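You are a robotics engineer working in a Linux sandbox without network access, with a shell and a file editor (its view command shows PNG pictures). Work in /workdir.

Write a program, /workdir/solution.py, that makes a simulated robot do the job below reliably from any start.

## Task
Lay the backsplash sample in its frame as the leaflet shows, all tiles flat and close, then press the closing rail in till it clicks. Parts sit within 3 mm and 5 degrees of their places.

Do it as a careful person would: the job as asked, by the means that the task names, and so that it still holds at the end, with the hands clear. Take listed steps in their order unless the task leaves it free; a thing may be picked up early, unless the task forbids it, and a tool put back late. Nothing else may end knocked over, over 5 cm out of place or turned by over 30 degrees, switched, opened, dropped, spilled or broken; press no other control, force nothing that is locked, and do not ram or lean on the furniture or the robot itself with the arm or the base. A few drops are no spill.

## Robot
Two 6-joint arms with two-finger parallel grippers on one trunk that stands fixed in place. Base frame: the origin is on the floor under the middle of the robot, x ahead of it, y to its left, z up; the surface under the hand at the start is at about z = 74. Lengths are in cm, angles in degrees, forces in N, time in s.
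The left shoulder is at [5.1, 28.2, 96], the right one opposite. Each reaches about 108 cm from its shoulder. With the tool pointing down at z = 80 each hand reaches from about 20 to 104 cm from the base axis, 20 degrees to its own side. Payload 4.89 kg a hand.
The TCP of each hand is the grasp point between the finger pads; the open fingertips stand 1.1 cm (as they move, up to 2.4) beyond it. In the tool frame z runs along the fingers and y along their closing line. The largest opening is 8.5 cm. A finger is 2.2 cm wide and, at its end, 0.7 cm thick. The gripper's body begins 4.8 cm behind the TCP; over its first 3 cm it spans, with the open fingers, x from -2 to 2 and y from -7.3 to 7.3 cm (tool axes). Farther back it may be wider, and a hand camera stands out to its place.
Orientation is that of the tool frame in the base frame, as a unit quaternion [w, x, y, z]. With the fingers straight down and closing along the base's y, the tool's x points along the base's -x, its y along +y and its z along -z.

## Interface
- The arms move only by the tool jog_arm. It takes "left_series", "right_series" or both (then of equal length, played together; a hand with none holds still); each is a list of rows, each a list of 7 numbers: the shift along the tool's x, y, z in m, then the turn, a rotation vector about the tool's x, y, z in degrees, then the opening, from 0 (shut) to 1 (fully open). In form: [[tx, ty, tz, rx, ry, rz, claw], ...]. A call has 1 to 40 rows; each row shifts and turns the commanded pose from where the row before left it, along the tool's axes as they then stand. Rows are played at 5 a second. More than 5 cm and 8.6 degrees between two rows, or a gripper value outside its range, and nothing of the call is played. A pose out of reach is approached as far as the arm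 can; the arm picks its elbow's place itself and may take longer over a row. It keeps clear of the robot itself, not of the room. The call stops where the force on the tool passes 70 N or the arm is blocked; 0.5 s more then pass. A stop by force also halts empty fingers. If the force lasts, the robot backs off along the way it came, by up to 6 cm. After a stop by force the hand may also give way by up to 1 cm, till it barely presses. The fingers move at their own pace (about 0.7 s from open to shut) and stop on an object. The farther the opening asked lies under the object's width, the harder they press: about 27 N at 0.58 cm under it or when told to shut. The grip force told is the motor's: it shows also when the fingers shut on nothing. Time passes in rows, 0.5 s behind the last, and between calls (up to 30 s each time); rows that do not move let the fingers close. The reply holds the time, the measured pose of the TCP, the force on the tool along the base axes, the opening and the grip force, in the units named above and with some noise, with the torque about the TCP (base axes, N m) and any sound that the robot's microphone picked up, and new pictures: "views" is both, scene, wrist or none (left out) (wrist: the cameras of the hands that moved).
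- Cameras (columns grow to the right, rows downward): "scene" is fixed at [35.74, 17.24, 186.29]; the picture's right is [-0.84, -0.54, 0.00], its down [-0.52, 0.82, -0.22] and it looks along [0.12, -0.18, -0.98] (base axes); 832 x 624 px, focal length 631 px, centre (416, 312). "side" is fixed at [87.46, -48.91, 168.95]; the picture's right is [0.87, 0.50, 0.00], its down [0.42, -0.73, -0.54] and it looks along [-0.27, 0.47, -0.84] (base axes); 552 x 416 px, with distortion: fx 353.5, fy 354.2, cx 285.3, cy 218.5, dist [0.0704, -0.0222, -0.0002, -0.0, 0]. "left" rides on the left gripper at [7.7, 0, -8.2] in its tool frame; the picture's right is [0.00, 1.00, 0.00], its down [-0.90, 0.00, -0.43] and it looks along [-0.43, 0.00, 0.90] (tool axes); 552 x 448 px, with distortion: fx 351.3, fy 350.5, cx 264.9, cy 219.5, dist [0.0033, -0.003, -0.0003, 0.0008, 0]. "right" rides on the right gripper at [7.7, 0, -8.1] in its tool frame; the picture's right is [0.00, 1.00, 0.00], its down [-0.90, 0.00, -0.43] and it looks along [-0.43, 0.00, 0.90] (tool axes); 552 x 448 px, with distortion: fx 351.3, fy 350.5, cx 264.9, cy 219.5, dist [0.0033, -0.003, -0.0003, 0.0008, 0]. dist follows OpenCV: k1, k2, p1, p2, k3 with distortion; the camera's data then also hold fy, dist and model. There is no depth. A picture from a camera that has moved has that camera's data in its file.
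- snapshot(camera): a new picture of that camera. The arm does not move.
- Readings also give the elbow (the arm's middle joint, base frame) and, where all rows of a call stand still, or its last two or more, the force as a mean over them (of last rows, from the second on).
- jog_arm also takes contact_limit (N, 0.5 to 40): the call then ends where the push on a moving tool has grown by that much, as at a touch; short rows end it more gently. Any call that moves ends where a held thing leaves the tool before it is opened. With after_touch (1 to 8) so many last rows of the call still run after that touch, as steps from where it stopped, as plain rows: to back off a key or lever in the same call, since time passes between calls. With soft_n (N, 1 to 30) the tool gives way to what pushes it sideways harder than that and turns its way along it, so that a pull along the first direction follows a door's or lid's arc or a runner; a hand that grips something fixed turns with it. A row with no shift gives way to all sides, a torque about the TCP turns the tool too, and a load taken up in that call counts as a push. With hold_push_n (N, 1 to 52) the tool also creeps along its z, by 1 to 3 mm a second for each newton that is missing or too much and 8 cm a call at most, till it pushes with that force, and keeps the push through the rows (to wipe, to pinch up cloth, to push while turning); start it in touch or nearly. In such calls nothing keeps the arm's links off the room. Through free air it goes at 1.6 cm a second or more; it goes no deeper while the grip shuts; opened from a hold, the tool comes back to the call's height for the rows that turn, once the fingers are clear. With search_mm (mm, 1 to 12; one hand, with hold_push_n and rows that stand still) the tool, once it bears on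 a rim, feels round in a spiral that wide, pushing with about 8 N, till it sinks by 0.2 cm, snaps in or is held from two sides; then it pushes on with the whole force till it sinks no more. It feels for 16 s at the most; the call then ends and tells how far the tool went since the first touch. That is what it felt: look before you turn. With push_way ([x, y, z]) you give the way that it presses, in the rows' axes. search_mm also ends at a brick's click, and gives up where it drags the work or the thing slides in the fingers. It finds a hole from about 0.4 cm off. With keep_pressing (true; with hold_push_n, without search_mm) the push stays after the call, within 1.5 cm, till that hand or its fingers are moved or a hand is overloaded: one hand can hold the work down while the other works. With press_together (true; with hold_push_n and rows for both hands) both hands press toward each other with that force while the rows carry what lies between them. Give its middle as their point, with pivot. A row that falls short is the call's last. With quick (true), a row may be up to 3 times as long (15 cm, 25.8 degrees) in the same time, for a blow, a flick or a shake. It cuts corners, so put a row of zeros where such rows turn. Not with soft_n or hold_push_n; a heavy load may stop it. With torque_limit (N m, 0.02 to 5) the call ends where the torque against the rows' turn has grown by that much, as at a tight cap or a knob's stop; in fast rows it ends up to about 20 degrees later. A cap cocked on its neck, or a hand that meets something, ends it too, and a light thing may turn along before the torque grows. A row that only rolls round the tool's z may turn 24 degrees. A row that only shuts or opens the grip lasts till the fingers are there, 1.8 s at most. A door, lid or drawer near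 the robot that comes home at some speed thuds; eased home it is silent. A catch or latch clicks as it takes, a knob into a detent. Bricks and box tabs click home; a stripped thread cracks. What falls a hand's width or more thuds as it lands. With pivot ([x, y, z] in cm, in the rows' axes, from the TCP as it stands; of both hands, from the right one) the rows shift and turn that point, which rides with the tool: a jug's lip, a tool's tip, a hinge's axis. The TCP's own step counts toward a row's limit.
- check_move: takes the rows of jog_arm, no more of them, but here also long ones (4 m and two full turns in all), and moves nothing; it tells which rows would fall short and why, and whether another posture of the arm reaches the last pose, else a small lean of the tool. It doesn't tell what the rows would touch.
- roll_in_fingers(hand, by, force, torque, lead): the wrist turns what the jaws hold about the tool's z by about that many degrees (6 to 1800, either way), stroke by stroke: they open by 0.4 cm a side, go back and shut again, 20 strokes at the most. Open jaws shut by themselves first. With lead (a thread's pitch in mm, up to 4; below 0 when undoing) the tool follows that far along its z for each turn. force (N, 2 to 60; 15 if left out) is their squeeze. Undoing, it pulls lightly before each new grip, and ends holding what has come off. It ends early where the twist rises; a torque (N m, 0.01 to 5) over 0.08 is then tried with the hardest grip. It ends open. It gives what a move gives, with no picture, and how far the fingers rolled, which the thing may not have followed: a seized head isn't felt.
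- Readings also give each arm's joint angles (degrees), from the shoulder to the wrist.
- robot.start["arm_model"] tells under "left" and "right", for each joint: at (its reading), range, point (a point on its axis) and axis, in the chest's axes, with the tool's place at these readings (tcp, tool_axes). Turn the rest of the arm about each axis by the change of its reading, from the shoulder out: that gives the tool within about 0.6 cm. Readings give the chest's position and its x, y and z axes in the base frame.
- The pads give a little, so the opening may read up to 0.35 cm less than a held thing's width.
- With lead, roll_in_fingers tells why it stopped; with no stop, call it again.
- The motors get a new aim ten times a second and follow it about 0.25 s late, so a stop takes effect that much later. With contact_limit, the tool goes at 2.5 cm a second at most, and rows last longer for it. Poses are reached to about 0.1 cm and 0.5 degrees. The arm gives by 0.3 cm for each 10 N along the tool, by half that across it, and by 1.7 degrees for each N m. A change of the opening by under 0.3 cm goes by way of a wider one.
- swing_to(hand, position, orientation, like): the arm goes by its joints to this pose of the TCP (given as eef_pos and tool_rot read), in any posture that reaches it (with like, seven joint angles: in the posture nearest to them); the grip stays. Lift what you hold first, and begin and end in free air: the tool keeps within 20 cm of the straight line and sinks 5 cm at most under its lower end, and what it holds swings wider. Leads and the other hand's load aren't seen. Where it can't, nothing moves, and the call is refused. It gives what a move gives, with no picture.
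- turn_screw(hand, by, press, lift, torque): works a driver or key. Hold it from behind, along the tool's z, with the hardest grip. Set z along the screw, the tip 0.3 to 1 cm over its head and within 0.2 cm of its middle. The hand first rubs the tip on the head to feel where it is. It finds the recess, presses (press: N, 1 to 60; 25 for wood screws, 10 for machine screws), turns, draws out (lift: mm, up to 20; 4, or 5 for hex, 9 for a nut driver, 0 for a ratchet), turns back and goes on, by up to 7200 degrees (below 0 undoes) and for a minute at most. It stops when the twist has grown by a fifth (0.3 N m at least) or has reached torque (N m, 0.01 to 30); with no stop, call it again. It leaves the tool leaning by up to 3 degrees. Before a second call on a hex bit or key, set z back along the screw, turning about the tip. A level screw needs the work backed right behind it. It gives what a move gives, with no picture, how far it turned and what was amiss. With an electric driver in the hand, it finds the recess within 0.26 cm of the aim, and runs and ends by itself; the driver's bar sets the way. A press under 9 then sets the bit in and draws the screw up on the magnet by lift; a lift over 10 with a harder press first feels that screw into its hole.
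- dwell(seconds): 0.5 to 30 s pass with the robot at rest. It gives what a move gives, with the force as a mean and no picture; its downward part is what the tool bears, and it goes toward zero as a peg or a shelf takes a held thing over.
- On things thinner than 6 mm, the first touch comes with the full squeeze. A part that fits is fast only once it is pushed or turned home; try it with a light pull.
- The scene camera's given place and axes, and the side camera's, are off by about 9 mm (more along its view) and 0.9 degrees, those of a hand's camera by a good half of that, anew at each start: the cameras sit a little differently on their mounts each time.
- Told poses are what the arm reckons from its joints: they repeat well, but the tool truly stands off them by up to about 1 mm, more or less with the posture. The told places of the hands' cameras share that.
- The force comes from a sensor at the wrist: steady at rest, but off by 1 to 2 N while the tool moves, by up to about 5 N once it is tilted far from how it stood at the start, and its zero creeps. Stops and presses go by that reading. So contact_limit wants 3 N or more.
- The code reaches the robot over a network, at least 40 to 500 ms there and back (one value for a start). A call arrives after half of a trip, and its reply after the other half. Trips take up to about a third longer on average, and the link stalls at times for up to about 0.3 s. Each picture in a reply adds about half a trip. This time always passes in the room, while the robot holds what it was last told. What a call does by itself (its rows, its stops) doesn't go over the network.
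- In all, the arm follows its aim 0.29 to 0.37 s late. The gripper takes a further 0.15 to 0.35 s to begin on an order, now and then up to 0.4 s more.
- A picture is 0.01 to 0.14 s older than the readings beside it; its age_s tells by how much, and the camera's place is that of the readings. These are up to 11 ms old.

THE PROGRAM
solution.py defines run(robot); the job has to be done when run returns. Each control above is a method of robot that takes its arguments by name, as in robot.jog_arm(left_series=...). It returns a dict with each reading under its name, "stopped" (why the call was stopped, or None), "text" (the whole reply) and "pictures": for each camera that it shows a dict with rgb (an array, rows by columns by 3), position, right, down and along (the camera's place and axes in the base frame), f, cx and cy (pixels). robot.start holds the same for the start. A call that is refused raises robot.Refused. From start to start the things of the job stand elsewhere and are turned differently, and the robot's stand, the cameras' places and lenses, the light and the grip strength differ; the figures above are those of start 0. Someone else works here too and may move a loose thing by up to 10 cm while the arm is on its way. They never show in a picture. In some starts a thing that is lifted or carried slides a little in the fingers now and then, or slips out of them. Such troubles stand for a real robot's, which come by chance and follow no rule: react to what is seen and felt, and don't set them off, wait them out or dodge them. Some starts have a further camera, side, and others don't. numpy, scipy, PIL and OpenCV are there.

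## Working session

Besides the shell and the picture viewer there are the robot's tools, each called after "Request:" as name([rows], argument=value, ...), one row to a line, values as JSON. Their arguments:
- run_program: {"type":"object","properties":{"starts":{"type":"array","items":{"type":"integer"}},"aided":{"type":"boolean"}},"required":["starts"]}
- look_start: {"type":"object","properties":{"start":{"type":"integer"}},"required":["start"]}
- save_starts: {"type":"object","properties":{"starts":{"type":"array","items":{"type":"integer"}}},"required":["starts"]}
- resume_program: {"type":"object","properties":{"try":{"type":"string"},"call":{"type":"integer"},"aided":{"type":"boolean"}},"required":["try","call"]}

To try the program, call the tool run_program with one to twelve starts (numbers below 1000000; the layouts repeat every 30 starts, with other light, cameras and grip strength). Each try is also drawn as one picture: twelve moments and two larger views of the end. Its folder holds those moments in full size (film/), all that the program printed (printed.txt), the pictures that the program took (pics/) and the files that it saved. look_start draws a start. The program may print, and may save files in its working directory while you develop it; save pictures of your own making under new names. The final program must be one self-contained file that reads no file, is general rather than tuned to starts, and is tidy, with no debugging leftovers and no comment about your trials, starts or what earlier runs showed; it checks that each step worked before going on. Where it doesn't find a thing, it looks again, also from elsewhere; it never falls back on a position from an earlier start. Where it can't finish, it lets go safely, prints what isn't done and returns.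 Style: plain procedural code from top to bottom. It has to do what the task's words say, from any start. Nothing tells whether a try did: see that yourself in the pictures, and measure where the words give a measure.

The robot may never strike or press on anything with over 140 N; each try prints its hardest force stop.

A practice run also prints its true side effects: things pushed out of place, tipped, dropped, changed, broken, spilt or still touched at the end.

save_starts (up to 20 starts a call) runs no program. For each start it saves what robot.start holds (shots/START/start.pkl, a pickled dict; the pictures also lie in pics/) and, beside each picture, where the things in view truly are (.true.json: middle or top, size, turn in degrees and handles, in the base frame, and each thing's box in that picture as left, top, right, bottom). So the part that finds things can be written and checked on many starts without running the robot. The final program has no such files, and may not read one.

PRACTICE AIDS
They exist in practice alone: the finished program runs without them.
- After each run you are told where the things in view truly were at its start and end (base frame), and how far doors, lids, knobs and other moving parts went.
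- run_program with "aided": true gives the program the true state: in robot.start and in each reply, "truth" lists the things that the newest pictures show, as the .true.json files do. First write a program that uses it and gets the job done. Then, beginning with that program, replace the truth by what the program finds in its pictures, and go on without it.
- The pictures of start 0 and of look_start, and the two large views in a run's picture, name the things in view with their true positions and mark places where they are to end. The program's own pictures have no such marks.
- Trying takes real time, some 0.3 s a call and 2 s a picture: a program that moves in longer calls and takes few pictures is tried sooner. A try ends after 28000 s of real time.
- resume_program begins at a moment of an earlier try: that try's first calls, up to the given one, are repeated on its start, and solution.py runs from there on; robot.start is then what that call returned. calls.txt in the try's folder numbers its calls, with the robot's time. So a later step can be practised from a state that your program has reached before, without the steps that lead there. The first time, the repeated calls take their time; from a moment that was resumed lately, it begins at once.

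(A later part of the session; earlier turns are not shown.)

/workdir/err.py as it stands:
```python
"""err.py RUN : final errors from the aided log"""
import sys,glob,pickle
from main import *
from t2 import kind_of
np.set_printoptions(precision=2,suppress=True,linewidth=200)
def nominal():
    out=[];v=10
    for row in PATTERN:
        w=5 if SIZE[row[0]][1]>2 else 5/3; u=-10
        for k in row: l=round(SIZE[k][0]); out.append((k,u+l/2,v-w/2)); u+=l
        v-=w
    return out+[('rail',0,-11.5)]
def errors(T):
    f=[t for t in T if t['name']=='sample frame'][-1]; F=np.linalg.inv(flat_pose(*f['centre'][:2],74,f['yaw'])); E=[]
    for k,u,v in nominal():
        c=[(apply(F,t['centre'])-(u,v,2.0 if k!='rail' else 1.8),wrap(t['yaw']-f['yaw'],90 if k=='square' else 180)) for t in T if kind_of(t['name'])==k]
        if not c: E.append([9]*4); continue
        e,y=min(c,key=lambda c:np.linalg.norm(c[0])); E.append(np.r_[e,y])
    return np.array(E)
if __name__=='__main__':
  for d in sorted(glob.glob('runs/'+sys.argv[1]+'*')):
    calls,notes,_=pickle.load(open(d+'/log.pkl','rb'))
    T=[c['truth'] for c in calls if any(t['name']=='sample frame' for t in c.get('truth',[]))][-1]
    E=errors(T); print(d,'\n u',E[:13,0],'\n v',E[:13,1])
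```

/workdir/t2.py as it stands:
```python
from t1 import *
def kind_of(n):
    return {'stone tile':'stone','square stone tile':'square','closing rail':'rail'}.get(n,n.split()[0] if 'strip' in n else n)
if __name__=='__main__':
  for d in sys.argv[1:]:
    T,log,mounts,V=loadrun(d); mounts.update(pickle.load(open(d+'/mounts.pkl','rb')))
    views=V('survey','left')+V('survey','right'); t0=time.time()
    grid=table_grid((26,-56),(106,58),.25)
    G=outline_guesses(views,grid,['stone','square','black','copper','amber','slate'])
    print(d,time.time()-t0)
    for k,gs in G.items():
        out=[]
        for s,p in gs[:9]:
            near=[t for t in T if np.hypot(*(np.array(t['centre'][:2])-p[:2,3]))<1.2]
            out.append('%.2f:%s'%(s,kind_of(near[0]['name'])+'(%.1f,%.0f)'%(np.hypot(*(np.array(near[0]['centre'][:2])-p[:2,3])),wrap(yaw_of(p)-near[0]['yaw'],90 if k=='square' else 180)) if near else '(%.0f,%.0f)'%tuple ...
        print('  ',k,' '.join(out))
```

Request:
run_program(starts=[502,507,509,510,511,512,513,514,515,516,532])

```text
start 502: the program ran to its end; ended at 919 s after 384 calls; force stops 0; side effects: none; picture: runs/036_start502/film.png
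truly, at the start (base frame, cm): sample frame middle [64.6, -4.8, 75.3], turned -90.0 degrees; stone tile middle [62.9, 21.7, 74.6], turned -87.0 degrees; stone tile middle [47.6, 25.8, 74.6], turned 57.0 degrees; black strip middle [63.6, -25.8, 74.6], turned 85.0 degrees; amber strip middle [44.8, -13.0, 74.6], turned -119.0 degrees; slate strip middle [66.2, -43.8, 74.6], turned -51.0 degrees; black strip middle [87.9, -35.5, 74.6], turned 138.0 degrees; copper strip middle [51.0, -21.6, 74.6], turned 2.0 degrees; pearl strip middle [52.2, -29.5, 74.6], turned 23.0 degrees; square stone tile middle [73.8, 23.2, 74.6], turned -138.0 degrees; stone tile middle [82.0, 33.0, 74.6], turned -26.0 degrees; square stone tile middle [70.3, -22.7, 74.6], turned -116.0 degrees; stone tile middle [65.3, 40.5, 74.6], turned -69.0 degrees; stone tile middle [44.7, 6.1, 74.6], turned -114.0 degrees; closing rail middle [77.6, -31.8, 75.9], turned -90.0 degrees; drilled stile middle [58.6, -52.5, 85.4], turned -90.0 degrees
truly, at the end (base frame, cm): sample frame middle [64.6, -4.8, 75.3], turned -90.0 degrees; stone tile middle [72.2, 0.2, 76.0], turned -90.0 degrees; stone tile middle [62.2, -4.7, 76.0], turned -90.0 degrees; black strip middle [68.9, -1.3, 76.0], turned -90.0 degrees; amber strip middle [68.9, -11.3, 76.0], turned -90.0 degrees; slate strip middle [67.2, 1.7, 76.0], turned -90.0 degrees; black strip middle [67.2, -8.4, 76.0], turned -90.0 degrees; copper strip middle [65.5, -1.3, 76.0], turned -90.0 degrees; pearl strip middle [65.6, -11.4, 76.0], turned 90.0 degrees; square stone tile middle [62.3, 2.7, 76.0], turned 180.0 degrees; stone tile middle [57.2, -9.8, 76.0], turned 90.0 degrees; square stone tile middle [62.2, -12.2, 76.0], turned 0.0 degrees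; stone tile middle [57.3, 0.2, 76.0], turned -90.0 degrees; stone tile middle [72.2, -9.8, 76.0], turned 90.0 degrees; closing rail middle [53.1, -4.8, 75.8], turned -90.0 degrees; drilled stile middle [58.6, -52.5, 85.4], turned -90.0 degrees
Looking for the stone part.
Looking for the black part.
All tiles are laid and the rail has clicked in.

start 507: the program ran to its end; ended at 762 s after 365 calls; force stops 0; side effects: none; picture: runs/036_start507/film.png
truly, at the start (base frame, cm): sample frame middle [59.5, -3.0, 75.3], turned -91.0 degrees; stone tile middle [37.3, 5.4, 74.6], turned -59.0 degrees; stone tile middle [43.6, 33.9, 74.6], turned 51.0 degrees; black strip middle [48.4, -29.2, 74.6], turned -69.0 degrees; amber strip middle [53.3, -40.9, 74.6], turned -5.0 degrees; slate strip middle [42.1, -41.3, 74.6], turned 30.0 degrees; black strip middle [66.0, -28.2, 74.6], turned -85.0 degrees; copper strip middle [58.3, -30.4, 74.6], turned -82.0 degrees; pearl strip middle [65.7, -43.7, 74.6], turned 124.0 degrees; square stone tile middle [34.5, 15.3, 74.6], turned 84.0 degrees; stone tile middle [52.8, 18.6, 74.6], turned 53.0 degrees; square stone tile middle [38.5, -30.8, 74.6], turned 109.0 degrees; stone tile middle [60.3, 39.3, 74.6], turned 89.0 degrees; stone tile middle [74.1, 30.9, 74.6], turned -174.0 degrees; closing rail middle [72.6, -32.8, 75.9], turned -90.0 degrees; rail holder middle [72.6, -32.8, 74.8], turned -90.0 degrees
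truly, at the end (base frame, cm): sample frame middle [59.5, -2.9, 75.3], turned -91.0 degrees; stone tile middle [67.0, -8.0, 76.0], turned 89.0 degrees; stone tile middle [52.3, 2.3, 76.0], turned -91.0 degrees; black strip middle [62.1, -6.5, 76.0], turned 89.0 degrees; amber strip middle [63.6, -9.6, 76.0], turned 89.0 degrees; slate strip middle [62.3, 3.5, 76.0], turned -91.0 degrees; black strip middle [63.9, 0.5, 76.0], turned -91.0 degrees; copper strip middle [60.6, 0.6, 76.0], turned -91.0 degrees; pearl strip middle [60.4, -9.5, 76.0], turned 89.0 degrees; square stone tile middle [57.4, 4.7, 76.0], turned -1.0 degrees; stone tile middle [67.2, 1.9, 76.0], turned -91.0 degrees; square stone tile middle [57.0, -10.3, 76.0], turned 179.0 degrees; stone tile middle [52.0, -7.8, 76.0], turned 89.0 degrees; stone tile middle [57.2, -2.8, 76.0], turned 88.0 degrees; closing rail middle [48.1, -2.7, 75.8], turned -91.0 degrees; drilled stile middle [53.6, -52.5, 85.4], turned -90.0 degrees
Looking for the stone part.
All tiles are laid and the rail has clicked in.

start 509: the program ran to its end; ended at 924 s after 383 calls; force stops 0; side effects: none; picture: runs/036_start509/film.png
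truly, at the start (base frame, cm): sample frame middle [69.1, 5.1, 75.3], turned -85.0 degrees; stone tile middle [52.6, 45.3, 74.6], turned -17.0 degrees; stone tile middle [92.7, 42.6, 74.6], turned -6.0 degrees; black strip middle [44.4, 0.5, 74.6], turned -67.0 degrees; amber strip middle [60.6, -15.6, 74.6], turned 151.0 degrees; slate strip middle [49.4, -11.5, 74.6], turned 69.0 degrees; black strip middle [56.7, -24.4, 74.6], turned 19.0 degrees; copper strip middle [71.5, -18.1, 74.6], turned -62.0 degrees; pearl strip middle [71.9, -34.0, 74.6], turned -80.0 degrees; square stone tile middle [43.0, 23.2, 74.6], turned -155.0 degrees; stone tile middle [68.1, 25.4, 74.6], turned -66.0 degrees; square stone tile middle [55.5, -32.2, 74.6], turned 160.0 degrees; stone tile middle [78.6, 48.6, 74.6], turned -22.0 degrees; stone tile middle [83.9, 34.0, 74.6], turned -7.0 degrees; closing rail middle [79.8, -21.7, 75.9], turned -90.0 degrees; drilled stile middle [63.6, -42.5, 85.4], turned -90.0 degrees
truly, at the end (base frame, cm): sample frame middle [69.1, 5.1, 75.3], turned -85.0 degrees; stone tile middle [66.7, 5.0, 76.0], turned -85.0 degrees; stone tile middle [62.2, -0.5, 76.0], turned 96.0 degrees; black strip middle [73.0, 9.0, 76.0], turned -85.0 degrees; amber strip middle [73.9, -1.0, 76.0], turned -85.0 degrees; slate strip middle [71.1, 11.8, 76.0], turned -85.0 degrees; black strip middle [72.0, 1.8, 76.0], turned 95.0 degrees; copper strip middle [69.7, 8.7, 76.0], turned -85.0 degrees; pearl strip middle [70.6, -1.3, 76.0], turned 95.0 degrees; square stone tile middle [66.0, 12.4, 76.0], turned 95.0 degrees; stone tile middle [76.1, 10.8, 76.0], turned -85.0 degrees; square stone tile middle [67.4, -2.5, 76.0], turned -84.0 degrees; stone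 tile middle [61.2, 9.5, 76.0], turned -85.0 degrees; stone tile middle [77.1, 0.9, 76.0], turned 95.0 degrees; closing rail middle [57.7, 4.0, 75.8], turned 95.0 degrees; drilled stile middle [63.6, -42.5, 85.4], turned -90.0 degrees
Looking for the stone part.
Looking for the stone part.
All tiles are laid and the rail has clicked in.

start 510: the program ran to its end; ended at 800 s after 354 calls; force stops 0; side effects: none; picture: runs/036_start510/film.png
truly, at the start (base frame, cm): sample frame middle [67.3, -0.2, 75.3], turned 89.0 degrees; stone tile middle [42.3, 12.2, 74.6], turned -173.0 degrees; stone tile middle [43.2, 23.9, 74.6], turned -59.0 degrees; black strip middle [43.7, -24.9, 74.6], turned 141.0 degrees; amber strip middle [43.6, -14.9, 74.6], turned 131.0 degrees; slate strip middle [43.5, -35.6, 74.6], turned 129.0 degrees; black strip middle [65.9, -21.4, 74.6], turned -74.0 degrees; copper strip middle [52.7, -22.0, 74.6], turned 96.0 degrees; pearl strip middle [81.0, -35.5, 74.6], turned 86.0 degrees; square stone tile middle [46.8, 40.2, 74.6], turned -178.0 degrees; stone tile middle [43.9, -2.0, 74.6], turned -67.0 degrees; square stone tile middle [60.0, -39.0, 74.6], turned 168.0 degrees; stone tile middle [74.4, 18.7, 74.6], turned -25.0 degrees; stone tile middle [83.5, 33.4, 74.6], turned -11.0 degrees; closing rail middle [74.1, -26.4, 75.9], turned -99.0 degrees; rail holder middle [74.1, -26.4, 74.8], turned -99.0 degrees
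truly, at the end (base frame, cm): sample frame middle [67.3, -0.2, 75.3], turned 89.0 degrees; stone tile middle [59.8, 4.8, 76.0], turned 89.0 degrees; stone tile middle [74.8, 4.6, 76.0], turned -91.0 degrees; black strip middle [64.7, 3.4, 76.0], turned 89.0 degrees; amber strip middle [63.1, 6.4, 76.0], turned 89.0 degrees; slate strip middle [64.5, -6.7, 76.0], turned -91.0 degrees; black strip middle [63.0, -3.7, 76.0], turned 89.0 degrees; copper strip middle [66.2, -3.7, 76.0], turned 89.0 degrees; pearl strip middle [66.4, 6.3, 76.0], turned -91.0 degrees; square stone tile middle [69.8, 7.2, 76.0], turned 89.0 degrees; stone tile middle [59.6, -5.1, 76.0], turned 89.0 degrees; square stone tile middle [69.5, -7.8, 76.0], turned -1.0 degrees; stone tile middle [69.6, -0.3, 76.0], turned 89.0 degrees; stone tile middle [74.6, -5.4, 76.0], turned 89.0 degrees; closing rail middle [78.8, -0.4, 75.8], turned 89.0 degrees; drilled stile middle [58.6, -47.5, 85.4], turned -90.0 degrees
All tiles are laid and the rail has clicked in.

start 511: the program ran to its end; ended at 904 s after 393 calls; force stops 0; side effects: none; picture: runs/036_start511/film.png
truly, at the start (base frame, cm): sample frame middle [66.8, -4.2, 75.3], turned 8.0 degrees; stone tile middle [38.3, 7.7, 74.6], turned -87.0 degrees; stone tile middle [33.2, 22.7, 74.6], turned -117.0 degrees; black strip middle [42.0, -24.9, 74.6], turned 13.0 degrees; amber strip middle [62.2, -32.5, 74.6], turned 34.0 degrees; slate strip middle [62.1, -43.9, 74.6], turned 45.0 degrees; black strip middle [67.2, -22.1, 74.6], turned -175.0 degrees; copper strip middle [36.9, -7.9, 74.6], turned 73.0 degrees; pearl strip middle [51.3, -33.2, 74.6], turned -126.0 degrees; square stone tile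 middle [86.3, 38.0, 74.6], turned -101.0 degrees; stone tile middle [64.1, 17.0, 74.6], turned -90.0 degrees; square stone tile middle [42.0, -38.0, 74.6], turned -110.0 degrees; stone tile middle [52.4, 31.6, 74.6], turned 63.0 degrees; stone tile middle [76.8, 19.8, 74.6], turned -98.0 degrees; closing rail middle [78.4, -32.6, 75.9], turned -91.0 degrees; drilled stile middle [58.6, -52.5, 85.4], turned -90.0 degrees
truly, at the end (base frame, cm): sample frame middle [66.8, -4.2, 75.3], turned 8.0 degrees; stone tile middle [67.0, -6.6, 76.0], turned 8.0 degrees; stone tile middle [72.8, -10.8, 76.0], turned 8.0 degrees; black strip middle [69.9, -1.2, 76.0], turned -172.0 degrees; amber strip middle [72.7, 0.9, 76.0], turned -172.0 degrees; slate strip middle [60.0, -2.6, 76.0], turned -172.0 degrees; black strip middle [62.7, -0.5, 76.0], turned -172.0 degrees; copper strip middle [63.2, -3.8, 76.0], turned 8.0 degrees; pearl strip middle [73.2, -2.4, 76.0], turned -172.0 degrees; square stone tile middle [74.5, -5.5, 76.0], turned -82.0 degrees; stone tile middle [60.7, 2.6, 76.0], turned 8.0 degrees; square stone tile middle [59.7, -7.6, 76.0], turned -82.0 degrees; stone tile middle [62.9, -12.2, 76.0], turned 8.0 degrees; stone tile middle [70.7, 4.0, 76.0], turned 8.0 degrees; closing rail middle [68.4, -15.6, 75.8], turned 8.0 degrees; drilled stile middle [58.6, -52.5, 85.4], turned -90.0 degrees
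All tiles are laid and the rail has clicked in.

start 512: the program ran to its end; ended at 1013 s after 433 calls; force stops 0; side effects: none; picture: runs/036_start512/film.png
truly, at the start (base frame, cm): sample frame middle [70.8, 6.1, 75.3], turned -88.0 degrees; stone tile middle [61.2, 25.0, 74.6], turned -89.0 degrees; stone tile middle [62.4, 39.8, 74.6], turned -96.0 degrees; black strip middle [52.4, -16.9, 74.6], turned -33.0 degrees; amber strip middle [61.3, -34.7, 74.6], turned -173.0 degrees; slate strip middle [45.7, 8.3, 74.6], turned 168.0 degrees; black strip middle [71.9, -16.3, 74.6], turned -110.0 degrees; copper strip middle [61.2, -21.1, 74.6], turned -87.0 degrees; pearl strip middle [43.6, -26.7, 74.6], turned -28.0 degrees; square stone tile middle [43.4, 37.4, 74.6], turned -91.0 degrees; stone tile middle [72.3, 26.7, 74.6], turned 14.0 degrees; square stone tile middle [76.4, -37.9, 74.6], turned -20.0 degrees; stone tile middle [53.0, 28.1, 74.6], turned -90.0 degrees; stone tile middle [87.9, 35.5, 74.6], turned 58.0 degrees; closing rail middle [82.6, -22.8, 75.9], turned -90.0 degrees; drilled stile middle [63.6, -42.5, 85.4], turned -90.0 degrees
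truly, at the end (base frame, cm): sample frame middle [70.8, 6.1, 75.3], turned -88.0 degrees; stone tile middle [78.5, 1.4, 76.0], turned -88.0 degrees; stone tile middle [63.4, 10.9, 76.0], turned 91.0 degrees; black strip middle [73.5, 2.6, 76.0], turned 92.0 degrees; amber strip middle [75.2, -0.3, 76.0], turned -88.0 degrees; slate strip middle [73.3, 12.7, 76.0], turned 92.0 degrees; black strip middle [75.0, 9.8, 76.0], turned 92.0 degrees; copper strip middle [71.7, 9.7, 76.0], turned 92.0 degrees; pearl strip middle [72.0, -0.4, 76.0], turned 91.0 degrees; square stone tile middle [68.3, 13.6, 76.0], turned -178.0 degrees; stone tile middle [78.2, 11.3, 76.0], turned -88.0 degrees; square stone tile middle [68.6, -1.4, 76.0], turned 2.0 degrees; stone tile middle [68.5, 6.1, 76.0], turned 92.0 degrees; stone tile middle [63.5, 0.8, 76.0], turned 91.0 degrees; closing rail middle [59.3, 5.8, 75.8], turned 92.0 degrees; drilled stile middle [63.6, -42.5, 85.4], turned -90.0 degrees
Looking for the slate part.
Looking for the black part.
Looking for the stone part.
All tiles are laid and the rail has clicked in.

start 513: the program ran to its end; ended at 954 s after 389 calls; force stops 0; side effects: none; picture: runs/036_start513/film.png
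truly, at the start (base frame, cm): sample frame middle [67.8, -4.0, 75.3], turned -89.0 degrees; stone tile middle [47.9, 24.6, 74.6], turned 50.0 degrees; stone tile middle [37.9, 10.7, 74.6], turned 99.0 degrees; black strip middle [33.2, -18.6, 74.6], turned 10.0 degrees; amber strip middle [55.6, -34.2, 74.6], turned -82.0 degrees; slate strip middle [43.5, -34.7, 74.6], turned -71.0 degrees; black strip middle [61.7, -26.1, 74.6], turned 82.0 degrees; copper strip middle [71.9, -31.8, 74.6], turned 94.0 degrees; pearl strip middle [49.4, -27.8, 74.6], turned 79.0 degrees; square stone tile middle [83.2, 27.1, 74.6], turned -97.0 degrees; stone tile middle [61.6, 16.0, 74.6], turned -24.0 degrees; square stone tile middle [46.5, -17.8, 74.6], turned 66.0 degrees; stone tile middle [66.9, 28.1, 74.6], turned -81.0 degrees; stone tile middle [57.5, 41.0, 74.6], turned -84.0 degrees; closing rail middle [78.3, -34.8, 75.9], turned -94.0 degrees; drilled stile middle [58.6, -52.5, 85.4], turned -90.0 degrees
truly, at the end (base frame, cm): sample frame middle [67.8, -4.0, 75.3], turned -89.0 degrees; stone tile middle [60.3, 0.9, 76.0], turned 91.0 degrees; stone tile middle [65.4, -4.0, 76.0], turned 91.0 degrees; black strip middle [70.5, -7.5, 76.0], turned 91.0 degrees; amber strip middle [72.2, -10.5, 76.0], turned 91.0 degrees; slate strip middle [70.3, 2.5, 76.0], turned -89.0 degrees; black strip middle [72.0, -0.4, 76.0], turned -89.0 degrees; copper strip middle [68.7, -0.5, 76.0], turned 91.0 degrees; pearl strip middle [68.9, -10.5, 76.0], turned 91.0 degrees; square stone tile middle [65.5, -11.4, 76.0], turned 1.0 degrees; stone tile middle [75.3, 1.1, 76.0], turned -89.0 degrees; square stone tile middle [65.4, 3.5, 76.0], turned 1.0 degrees; stone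 tile middle [75.4, -8.9, 76.0], turned 91.0 degrees; stone tile middle [60.5, -9.1, 76.0], turned -89.0 degrees; closing rail middle [56.3, -4.2, 75.8], turned -89.0 degrees; drilled stile middle [58.6, -52.5, 85.4], turned -90.0 degrees
All tiles are laid and the rail has clicked in.

start 514: the program ran to its end; ended at 797 s after 371 calls; force stops 0; side effects: none; picture: runs/036_start514/film.png
truly, at the start (base frame, cm): sample frame middle [76.6, 4.9, 75.3], turned -94.0 degrees; stone tile middle [57.6, 16.5, 74.6], turned -92.0 degrees; stone tile middle [52.6, 30.2, 74.6], turned 0.0 degrees; black strip middle [64.3, -25.4, 74.6], turned 97.0 degrees; amber strip middle [49.6, 4.2, 74.6], turned -120.0 degrees; slate strip middle [45.6, -10.4, 74.6], turned -58.0 degrees; black strip middle [78.7, -19.6, 74.6], turned 66.0 degrees; copper strip middle [69.2, -16.2, 74.6], turned -86.0 degrees; pearl strip middle [78.5, -35.3, 74.6], turned -148.0 degrees; square stone tile middle [47.2, 41.0, 74.6], turned 90.0 degrees; stone tile middle [86.3, 27.3, 74.6], turned 159.0 degrees; square stone tile middle [47.4, -27.5, 74.6], turned 101.0 degrees; stone tile middle [69.1, 48.9, 74.6], turned 139.0 degrees; stone tile middle [99.5, 46.4, 74.6], turned 63.0 degrees; closing rail middle [87.0, -24.4, 75.9], turned -94.0 degrees; drilled stile middle [68.6, -42.5, 85.4], turned -90.0 degrees
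truly, at the end (base frame, cm): sample frame middle [76.6, 4.9, 75.3], turned -94.0 degrees; stone tile middle [83.8, -0.6, 76.0], turned 86.0 degrees; stone tile middle [74.3, 5.2, 76.0], turned -94.0 degrees; black strip middle [79.0, 1.2, 76.0], turned -94.0 degrees; amber strip middle [80.4, -1.9, 76.0], turned -94.0 degrees; slate strip middle [79.7, 11.2, 76.0], turned 86.0 degrees; black strip middle [81.1, 8.2, 76.0], turned -94.0 degrees; copper strip middle [77.9, 8.4, 76.0], turned 86.0 degrees; pearl strip middle [77.1, -1.6, 76.0], turned 86.0 degrees; square stone tile middle [74.9, 12.7, 76.0], turned -4.0 degrees; stone tile middle [84.6, 9.4, 76.0], turned 86.0 degrees; square stone tile middle [73.7, -2.2, 76.0], turned 176.0 degrees; stone tile middle [69.7, 10.6, 76.0], turned 86.0 degrees; stone tile middle [68.9, 0.6, 76.0], turned 86.0 degrees; closing rail middle [65.2, 5.8, 75.8], turned 86.0 degrees; drilled stile middle [68.6, -42.5, 85.4], turned -90.0 degrees
Looking for the square part.
All tiles are laid and the rail has clicked in.

start 515: the program ran to its end; ended at 845 s after 375 calls; force stops 0; side effects: none; picture: runs/036_start515/film.png
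truly, at the start (base frame, cm): sample frame middle [70.4, 8.2, 75.3], turned -80.0 degrees; stone tile middle [49.0, 30.7, 74.6], turned -120.0 degrees; stone tile middle [57.1, 52.3, 74.6], turned -72.0 degrees; black strip middle [48.7, 3.0, 74.6], turned 106.0 degrees; amber strip middle [56.4, -31.4, 74.6], turned -175.0 degrees; slate strip middle [73.1, -33.1, 74.6], turned 132.0 degrees; black strip middle [73.1, -18.8, 74.6], turned -121.0 degrees; copper strip middle [64.8, -15.1, 74.6], turned -81.0 degrees; pearl strip middle [45.6, -11.2, 74.6], turned -124.0 degrees; square stone tile middle [83.7, 46.7, 74.6], turned -80.0 degrees; stone tile middle [71.3, 30.5, 74.6], turned 0.0 degrees; square stone tile middle [55.4, -20.2, 74.6], turned 149.0 degrees; stone tile middle [70.9, 43.4, 74.6], turned -53.0 degrees; stone tile middle [86.6, 32.6, 74.6], turned 178.0 degrees; closing rail middle [82.0, -26.9, 75.9], turned -83.0 degrees; drilled stile middle [63.6, -42.5, 85.4], turned -90.0 degrees
truly, at the end (base frame, cm): sample frame middle [70.4, 8.2, 75.3], turned -80.0 degrees; stone tile middle [68.1, 7.9, 76.0], turned 100.0 degrees; stone tile middle [64.0, 2.0, 76.0], turned -79.0 degrees; black strip middle [74.0, 12.4, 76.0], turned 100.0 degrees; amber strip middle [75.8, 2.5, 76.0], turned -80.0 degrees; slate strip middle [71.8, 15.1, 76.0], turned 100.0 degrees; black strip middle [73.6, 5.2, 76.0], turned 100.0 degrees; copper strip middle [70.7, 11.8, 76.0], turned -80.0 degrees; pearl strip middle [72.5, 1.9, 76.0], turned -80.0 degrees; square stone tile middle [66.8, 15.2, 76.0], turned -170.0 degrees; stone tile middle [77.0, 14.5, 76.0], turned -80.0 degrees; square stone tile middle [69.3, 0.5, 76.0], turned -79.0 degrees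; stone tile middle [62.3, 11.9, 76.0], turned -80.0 degrees; stone tile middle [78.7, 4.6, 76.0], turned -80.0 degrees; closing rail middle [59.1, 6.2, 75.8], turned -80.0 degrees; drilled stile middle [63.6, -42.5, 85.4], turned -90.0 degrees
Looking for the copper part.
All tiles are laid and the rail has clicked in.

start 516: the program ran to its end; ended at 732 s after 358 calls; force stops 0; side effects: none; picture: runs/036_start516/film.png
truly, at the start (base frame, cm): sample frame middle [62.6, 4.1, 75.3], turned -87.0 degrees; stone tile middle [59.4, 24.9, 74.6], turned -161.0 degrees; stone tile middle [46.5, 38.8, 74.6], turned -31.0 degrees; black strip middle [44.5, -24.3, 74.6], turned 56.0 degrees; amber strip middle [35.3, -25.6, 74.6], turned -97.0 degrees; slate strip middle [53.8, -34.0, 74.6], turned 4.0 degrees; black strip middle [67.2, -18.8, 74.6], turned 56.0 degrees; copper strip middle [58.3, -19.3, 74.6], turned -78.0 degrees; pearl strip middle [88.7, -24.0, 74.6], turned -180.0 degrees; square stone tile middle [90.4, 35.6, 74.6], turned 93.0 degrees; stone tile middle [67.8, 39.1, 74.6], turned -72.0 degrees; square stone tile middle [42.4, -12.2, 74.6], turned -59.0 degrees; stone tile middle [39.0, 15.8, 74.6], turned -104.0 degrees; stone tile middle [73.1, 26.7, 74.6], turned 155.0 degrees; closing rail middle [75.8, -27.0, 75.9], turned -92.0 degrees; drilled stile middle [58.6, -42.5, 85.4], turned -90.0 degrees
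truly, at the end (base frame, cm): sample frame middle [62.6, 4.1, 75.3], turned -87.0 degrees; stone tile middle [70.4, -0.5, 76.0], turned -87.0 degrees; stone tile middle [55.0, 8.8, 76.0], turned -87.0 degrees; black strip middle [65.4, 0.7, 76.0], turned 93.0 degrees; amber strip middle [67.2, -2.2, 76.0], turned -87.0 degrees; slate strip middle [64.9, 10.7, 76.0], turned -87.0 degrees; black strip middle [66.7, 7.8, 76.0], turned 93.0 degrees; copper strip middle [63.4, 7.7, 76.0], turned -87.0 degrees; pearl strip middle [63.9, -2.4, 76.0], turned -87.0 degrees; square stone tile middle [60.6, -3.4, 76.0], turned -177.0 degrees; stone tile middle [55.5, -1.2, 76.0], turned 93.0 degrees; square stone tile middle [59.9, 11.5, 76.0], turned -177.0 degrees; stone tile middle [60.3, 4.1, 76.0], turned -88.0 degrees; stone tile middle [69.9, 9.5, 76.0], turned 93.0 degrees; closing rail middle [51.1, 3.6, 75.8], turned 93.0 degrees; drilled stile middle [58.6, -42.5, 85.4], turned -90.0 degrees
All tiles are laid and the rail has clicked in.

start 532: the program ran to its end; ended at 834 s after 386 calls; force stops 0; side effects: none; picture: runs/036_start532/film.png
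truly, at the start (base frame, cm): sample frame middle [64.6, -4.8, 75.3], turned -90.0 degrees; stone tile middle [62.9, 21.7, 74.6], turned -87.0 degrees; stone tile middle [47.6, 25.8, 74.6], turned 57.0 degrees; black strip middle [63.6, -25.8, 74.6], turned 85.0 degrees; amber strip middle [44.8, -13.0, 74.6], turned -119.0 degrees; slate strip middle [66.2, -43.8, 74.6], turned -51.0 degrees; black strip middle [87.9, -35.5, 74.6], turned 138.0 degrees; copper strip middle [51.0, -21.6, 74.6], turned 2.0 degrees; pearl strip middle [52.2, -29.5, 74.6], turned 23.0 degrees; square stone tile middle [73.8, 23.2, 74.6], turned -138.0 degrees; stone tile middle [82.0, 33.0, 74.6], turned -26.0 degrees; square stone tile middle [70.3, -22.7, 74.6], turned -116.0 degrees; stone tile middle [65.3, 40.5, 74.6], turned -69.0 degrees; stone tile middle [44.7, 6.1, 74.6], turned -114.0 degrees; closing rail middle [77.6, -31.8, 75.9], turned -90.0 degrees; drilled stile middle [58.6, -52.5, 85.4], turned -90.0 degrees
truly, at the end (base frame, cm): sample frame middle [64.6, -4.8, 75.3], turned -90.0 degrees; stone tile middle [72.2, 0.2, 76.0], turned -90.0 degrees; stone tile middle [62.2, -4.7, 76.0], turned 90.0 degrees; black strip middle [68.8, -1.3, 76.0], turned -90.0 degrees; amber strip middle [68.8, -11.4, 76.0], turned -90.0 degrees; slate strip middle [67.2, 1.7, 76.0], turned -90.0 degrees; black strip middle [67.2, -8.4, 76.0], turned -90.0 degrees; copper strip middle [65.5, -1.3, 76.0], turned -90.0 degrees; pearl strip middle [65.5, -11.4, 76.0], turned 90.0 degrees; square stone tile middle [62.2, 2.7, 76.0], turned 180.0 degrees; stone tile middle [57.1, -9.8, 76.0], turned 90.0 degrees; square stone tile middle [62.1, -12.2, 76.0], turned 0.0 degrees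; stone tile middle [57.2, 0.2, 76.0], turned -90.0 degrees; stone tile middle [72.2, -9.8, 76.0], turned 90.0 degrees; closing rail middle [53.1, -4.8, 75.8], turned -90.0 degrees; drilled stile middle [58.6, -52.5, 85.4], turned -90.0 degrees
Looking for the stone part.
All tiles are laid and the rail has clicked in.
```

```bash
cd /workdir && cat fin.py && cp solution.py final_1f3e0737.py && python3 fin.py <<'EOF'
502: 64.6 -4.8 -90|72.2 0.2 -90,62.2 -4.7 -90,68.9 -1.3 -90,68.9 -11.3 -90,67.2 1.7 -90,67.2 -8.4 -90,65.5 -1.3 -90,65.6 -11.4 90,62.3 2.7 180,57.2 -9.8 90,62.2 -12.2 0,57.3 0.2 -90,72.2 -9.8 90,53.1 -4.8 -90
507: 59.5 -2.9 -91|67.0 -8.0 89,52.3 2.3 -91,62.1 -6.5 89,63.6 -9.6 89,62.3 3.5 -91,63.9 0.5 -91,60.6 0.6 -91,60.4 -9.5 89,57.4 4.7 -1,67.2 1.9 -91,57.0 -10.3 179,52.0 -7.8 89,57.2 -2.8 88,48.1 -2.7 -91
509: 69.1 5.1 -85|66.7 5.0 -85,62.2 -0.5 96,73.0 9.0 -85,73.9 -1.0 -85,71.1 11.8 -85,72.0 1.8 95,69.7 8.7 -85,70.6 -1.3 95,66.0 12.4 95,76.1 10.8 -85,67.4 -2.5 -84,61.2 9.5 -85,77.1 0.9 95,57.7 4.0 95
510: 67.3 -0.2 89|59.8 4.8 89,74.8 4.6 -91,64.7 3.4 89,63.1 6.4 89,64.5 -6.7 -91,63.0 -3.7 89,66.2 -3.7 89,66.4 6.3 -91,69.8 7.2 89,59.6 -5.1 89,69.5 -7.8 -1,69.6 -0.3 89,74.6 -5.4 89,78.8 -0.4 89
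511: 66.8 -4.2 8|67.0 -6.6 8,72.8 -10.8 8,69.9 -1.2 -172,72.7 0.9 -172,60.0 -2.6 -172,62.7 -0.5 -172,63.2 -3.8 8,73.2 -2.4 -172,74.5 -5.5 -82,60.7 2.6 8,59.7 -7.6 -82,62.9 -12.2 8,70.7 4.0 8,68.4 -15.6 8
512: 70.8 6.1 -88|78.5 1.4 -88,63.4 10.9 91,73.5 2.6 92,75.2 -0.3 -88,73.3 12.7 92,75.0 9.8 92,71.7 9.7 92,72.0 -0.4 91,68.3 13.6 -178,78.2 11.3 -88,68.6 -1.4 2,68.5 6.1 92,63.5 0.8 91,59.3 5.8 92
513: 67.8 -4.0 -89|60.3 0.9 91,65.4 -4.0 91,70.5 -7.5 91,72.2 -10.5 91,70.3 2.5 -89,72.0 -0.4 -89,68.7 -0.5 91,68.9 -10.5 91,65.5 -11.4 1,75.3 1.1 -89,65.4 3.5 1,75.4 -8.9 91,60.5 -9.1 -89,56.3 -4.2 -89
514: 76.6 4.9 -94|83.8 -0.6 86,74.3 5.2 -94,79.0 1.2 -94,80.4 -1.9 -94,79.7 11.2 86,81.1 8.2 -94,77.9 8.4 86,77.1 -1.6 86,74.9 12.7 -4,84.6 9.4 86,73.7 -2.2 176,69.7 10.6 86,68.9 0.6 86,65.2 5.8 86
515: 70.4 8.2 -80|68.1 7.9 100,64.0 2.0 -79,74.0 12.4 100,75.8 2.5 -80,71.8 15.1 100,73.6 5.2 100,70.7 11.8 -80,72.5 1.9 -80,66.8 15.2 -170,77.0 14.5 -80,69.3 0.5 -79,62.3 11.9 -80,78.7 4.6 -80,59.1 6.2 -80
516: 62.6 4.1 -87|70.4 -0.5 -87,55.0 8.8 -87,65.4 0.7 93,67.2 -2.2 -87,64.9 10.7 -87,66.7 7.8 93,63.4 7.7 -87,63.9 -2.4 -87,60.6 -3.4 -177,55.5 -1.2 93,59.9 11.5 -177,60.3 4.1 -88,69.9 9.5 93,51.1 3.6 93
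532: 64.6 -4.8 -90|72.2 0.2 -90,62.2 -4.7 90,68.8 -1.3 -90,68.8 -11.4 -90,67.2 1.7 -90,67.2 -8.4 -90,65.5 -1.3 -90,65.5 -11.4 90,62.2 2.7 180,57.1 -9.8 90,62.1 -12.2 0,57.2 0.2 -90,72.2 -9.8 90,53.1 -4.8 -90
EOF
grep -h "" runs/036_*/printed.txt | sort | uniq -c; python3 -c "
import cv2; print(cv2.imread('runs/036_start512/film.png').shape)"; ls runs/036_start512/film
```

```text
"""fin.py < lines 'start: fx fy fyaw | x y yaw ...' in the order of the reply's end listing"""
import sys
from err import *
K='stone stone black amber slate black copper pearl square stone square stone stone rail'.split()
for l in sys.stdin:
    if not l.strip(): continue
    s,r=l.split(':'); a=np.array(r.replace('|',' ').replace(',',' ').split(),float).reshape(-1,3)
    F=np.linalg.inv(flat_pose(*a[0,:2],0,a[0,2])); E=[]; used=set()
    for k,u,v in nominal():
        c=[(apply(F,(*p[:2],0))[:2]-(u,v),wrap(p[2]-a[0,2],90 if k=='square' else 180),i) for i,(kk,p) in enumerate(zip(K,a[1:])) if kk==k]
        e,y,i=min(c,key=lambda c:np.linalg.norm(c[0])); used.add(i); E.append((*e,np.linalg.norm(e),y))
    E=np.array(E); print(s,len(used),'max off %.2f'%E[:,2].max(),'max yaw %.0f'%abs(E[:,3]).max(),'mean uv',E[:13,:2].mean(0),'v by row',[float(round(E[i,1].mean(),2)) for i in ([0,1],[2,3],[4,5],[6,7],[8,9,10],[11,12])])
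502 14 max off 0.20 max yaw 0 mean uv [0.   0.12] v by row [0.1, 0.13, 0.1, 0.12, 0.13, 0.15]
507 14 max off 0.27 max yaw 1 mean uv [0.01 0.16] v by row [0.1, 0.11, 0.18, 0.19, 0.2, 0.15]
509 14 max off 0.16 max yaw 1 mean uv [-0.04  0.08] v by row [0.04, 0.07, 0.09, 0.09, 0.1, 0.08]
510 14 max off 0.21 max yaw 0 mean uv [-0.04  0.14] v by row [0.1, 0.11, 0.17, 0.19, 0.17, 0.1]
511 14 max off 0.17 max yaw 0 mean uv [-0.01  0.08] v by row [0.08, 0.07, 0.04, 0.06, 0.12, 0.12]
512 14 max off 0.28 max yaw 1 mean uv [-0.01  0.13] v by row [0.05, 0.08, 0.15, 0.17, 0.17, 0.15]
513 14 max off 0.23 max yaw 0 mean uv [-0.    0.11] v by row [0.05, 0.11, 0.13, 0.14, 0.13, 0.1]
514 14 max off 0.31 max yaw 0 mean uv [-0.09  0.15] v by row [0.12, 0.1, 0.15, 0.17, 0.18, 0.17]
515 14 max off 0.21 max yaw 1 mean uv [-0.02  0.12] v by row [0.07, 0.13, 0.1, 0.11, 0.14, 0.14]
516 14 max off 0.24 max yaw 1 mean uv [-0.02  0.13] v by row [0.06, 0.11, 0.13, 0.14, 0.17, 0.14]
532 14 max off 0.14 max yaw 0 mean uv [0.01 0.07] v by row [0.1, 0.03, 0.1, 0.07, 0.07, 0.05]
     11 All tiles are laid and the rail has clicked in.
      2 Looking for the black part.
      1 Looking for the copper part.
      1 Looking for the slate part.
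      1 Looking for the square part.
      6 Looking for the stone part.
(1000, 1280, 3)
00_0s.png
01_24s.png
02_47s.png
03_101s.png
04_190s.png
05_259s.png
06_325s.png
07_402s.png
08_497s.png
09_688s.png
10_850s.png
11_1013s.png
```

View /workdir/runs/036_start512/film.png

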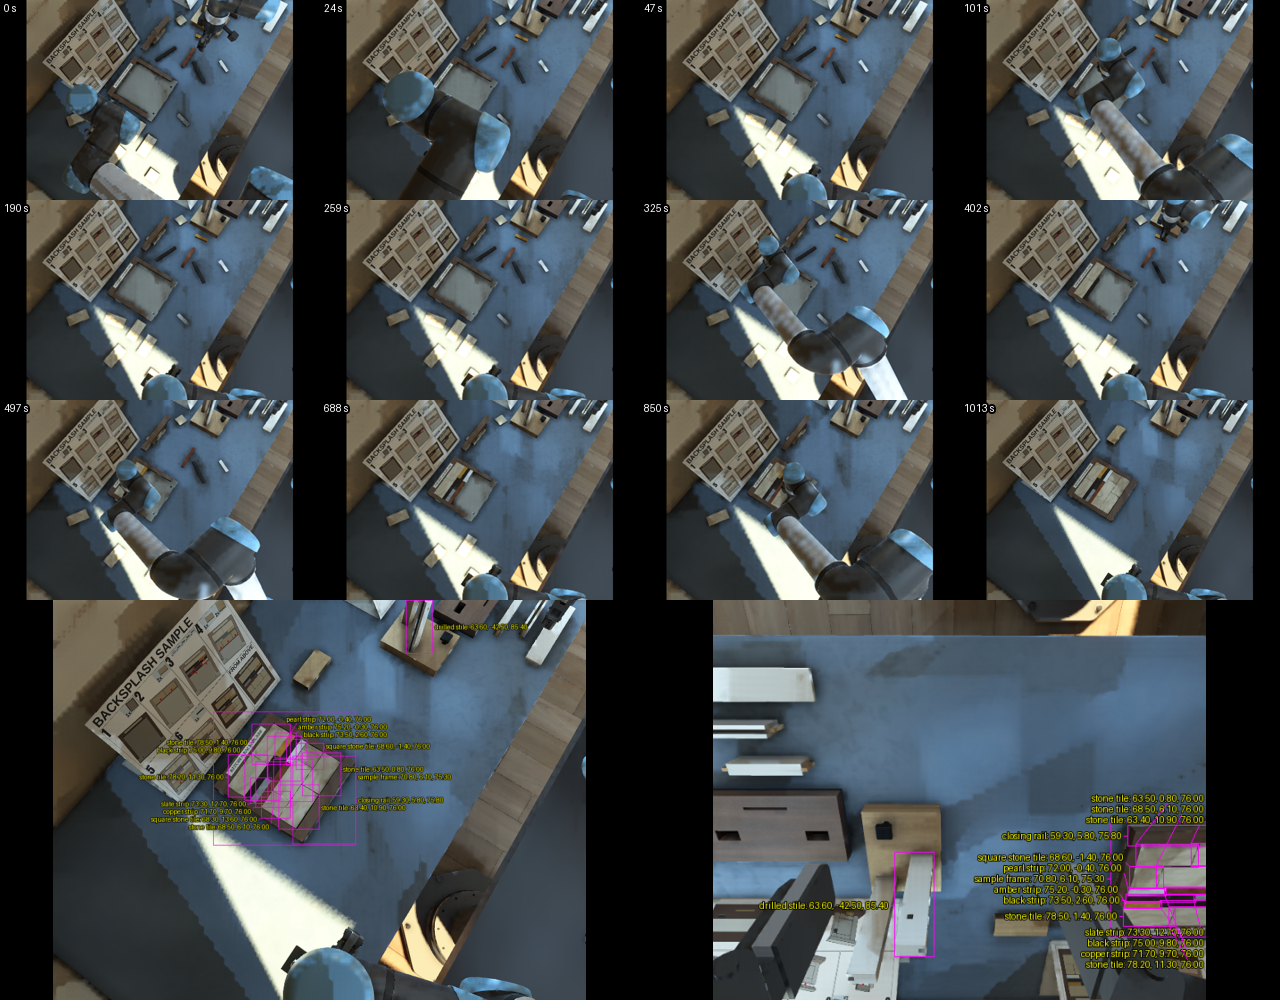

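```bash
cd /workdir && cat err.py; ls -t t6*.py t5*.py | head -20; grep -l "492" t*.py
```

```text
"""err.py RUN : final errors from the aided log"""
import sys,glob,pickle
from main import *
from t2 import kind_of
np.set_printoptions(precision=2,suppress=True,linewidth=200)
def nominal():
    out=[];v=10
    for row in PATTERN:
        w=5 if SIZE[row[0]][1]>2 else 5/3; u=-10
        for k in row: l=round(SIZE[k][0]); out.append((k,u+l/2,v-w/2)); u+=l
        v-=w
    return out+[('rail',0,-11.5)]
def errors(T):
    f=[t for t in T if t['name']=='sample frame'][-1]; F=np.linalg.inv(flat_pose(*f['centre'][:2],74,f['yaw'])); E=[]
    for k,u,v in nominal():
        c=[(apply(F,t['centre'])-(u,v,2.0 if k!='rail' else 1.8),wrap(t['yaw']-f['yaw'],90 if k=='square' else 180)) for t in T if kind_of(t['name'])==k]
        if not c: E.append([9]*4); continue
        e,y=min(c,key=lambda c:np.linalg.norm(c[0])); E.append(np.r_[e,y])
    return np.array(E)
if __name__=='__main__':
  for d in sorted(glob.glob('runs/'+sys.argv[1]+'*')):
    calls,notes,_=pickle.load(open(d+'/log.pkl','rb'))
    T=[c['truth'] for c in calls if any(t['name']=='sample frame' for t in c.get('truth',[]))][-1]
    E=errors(T); print(d,'\n u',E[:13,0],'\n v',E[:13,1])
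t69.py
t68.py
t67.py
t66.py
t65.py
t64.py
t63.py
t62.py
t61.py
t60.py
t59.py
t58.py
t57.py
t56.py
t55.py
t54.py
t53.py
t52.py
t51.py
t50.py
t62.py
```

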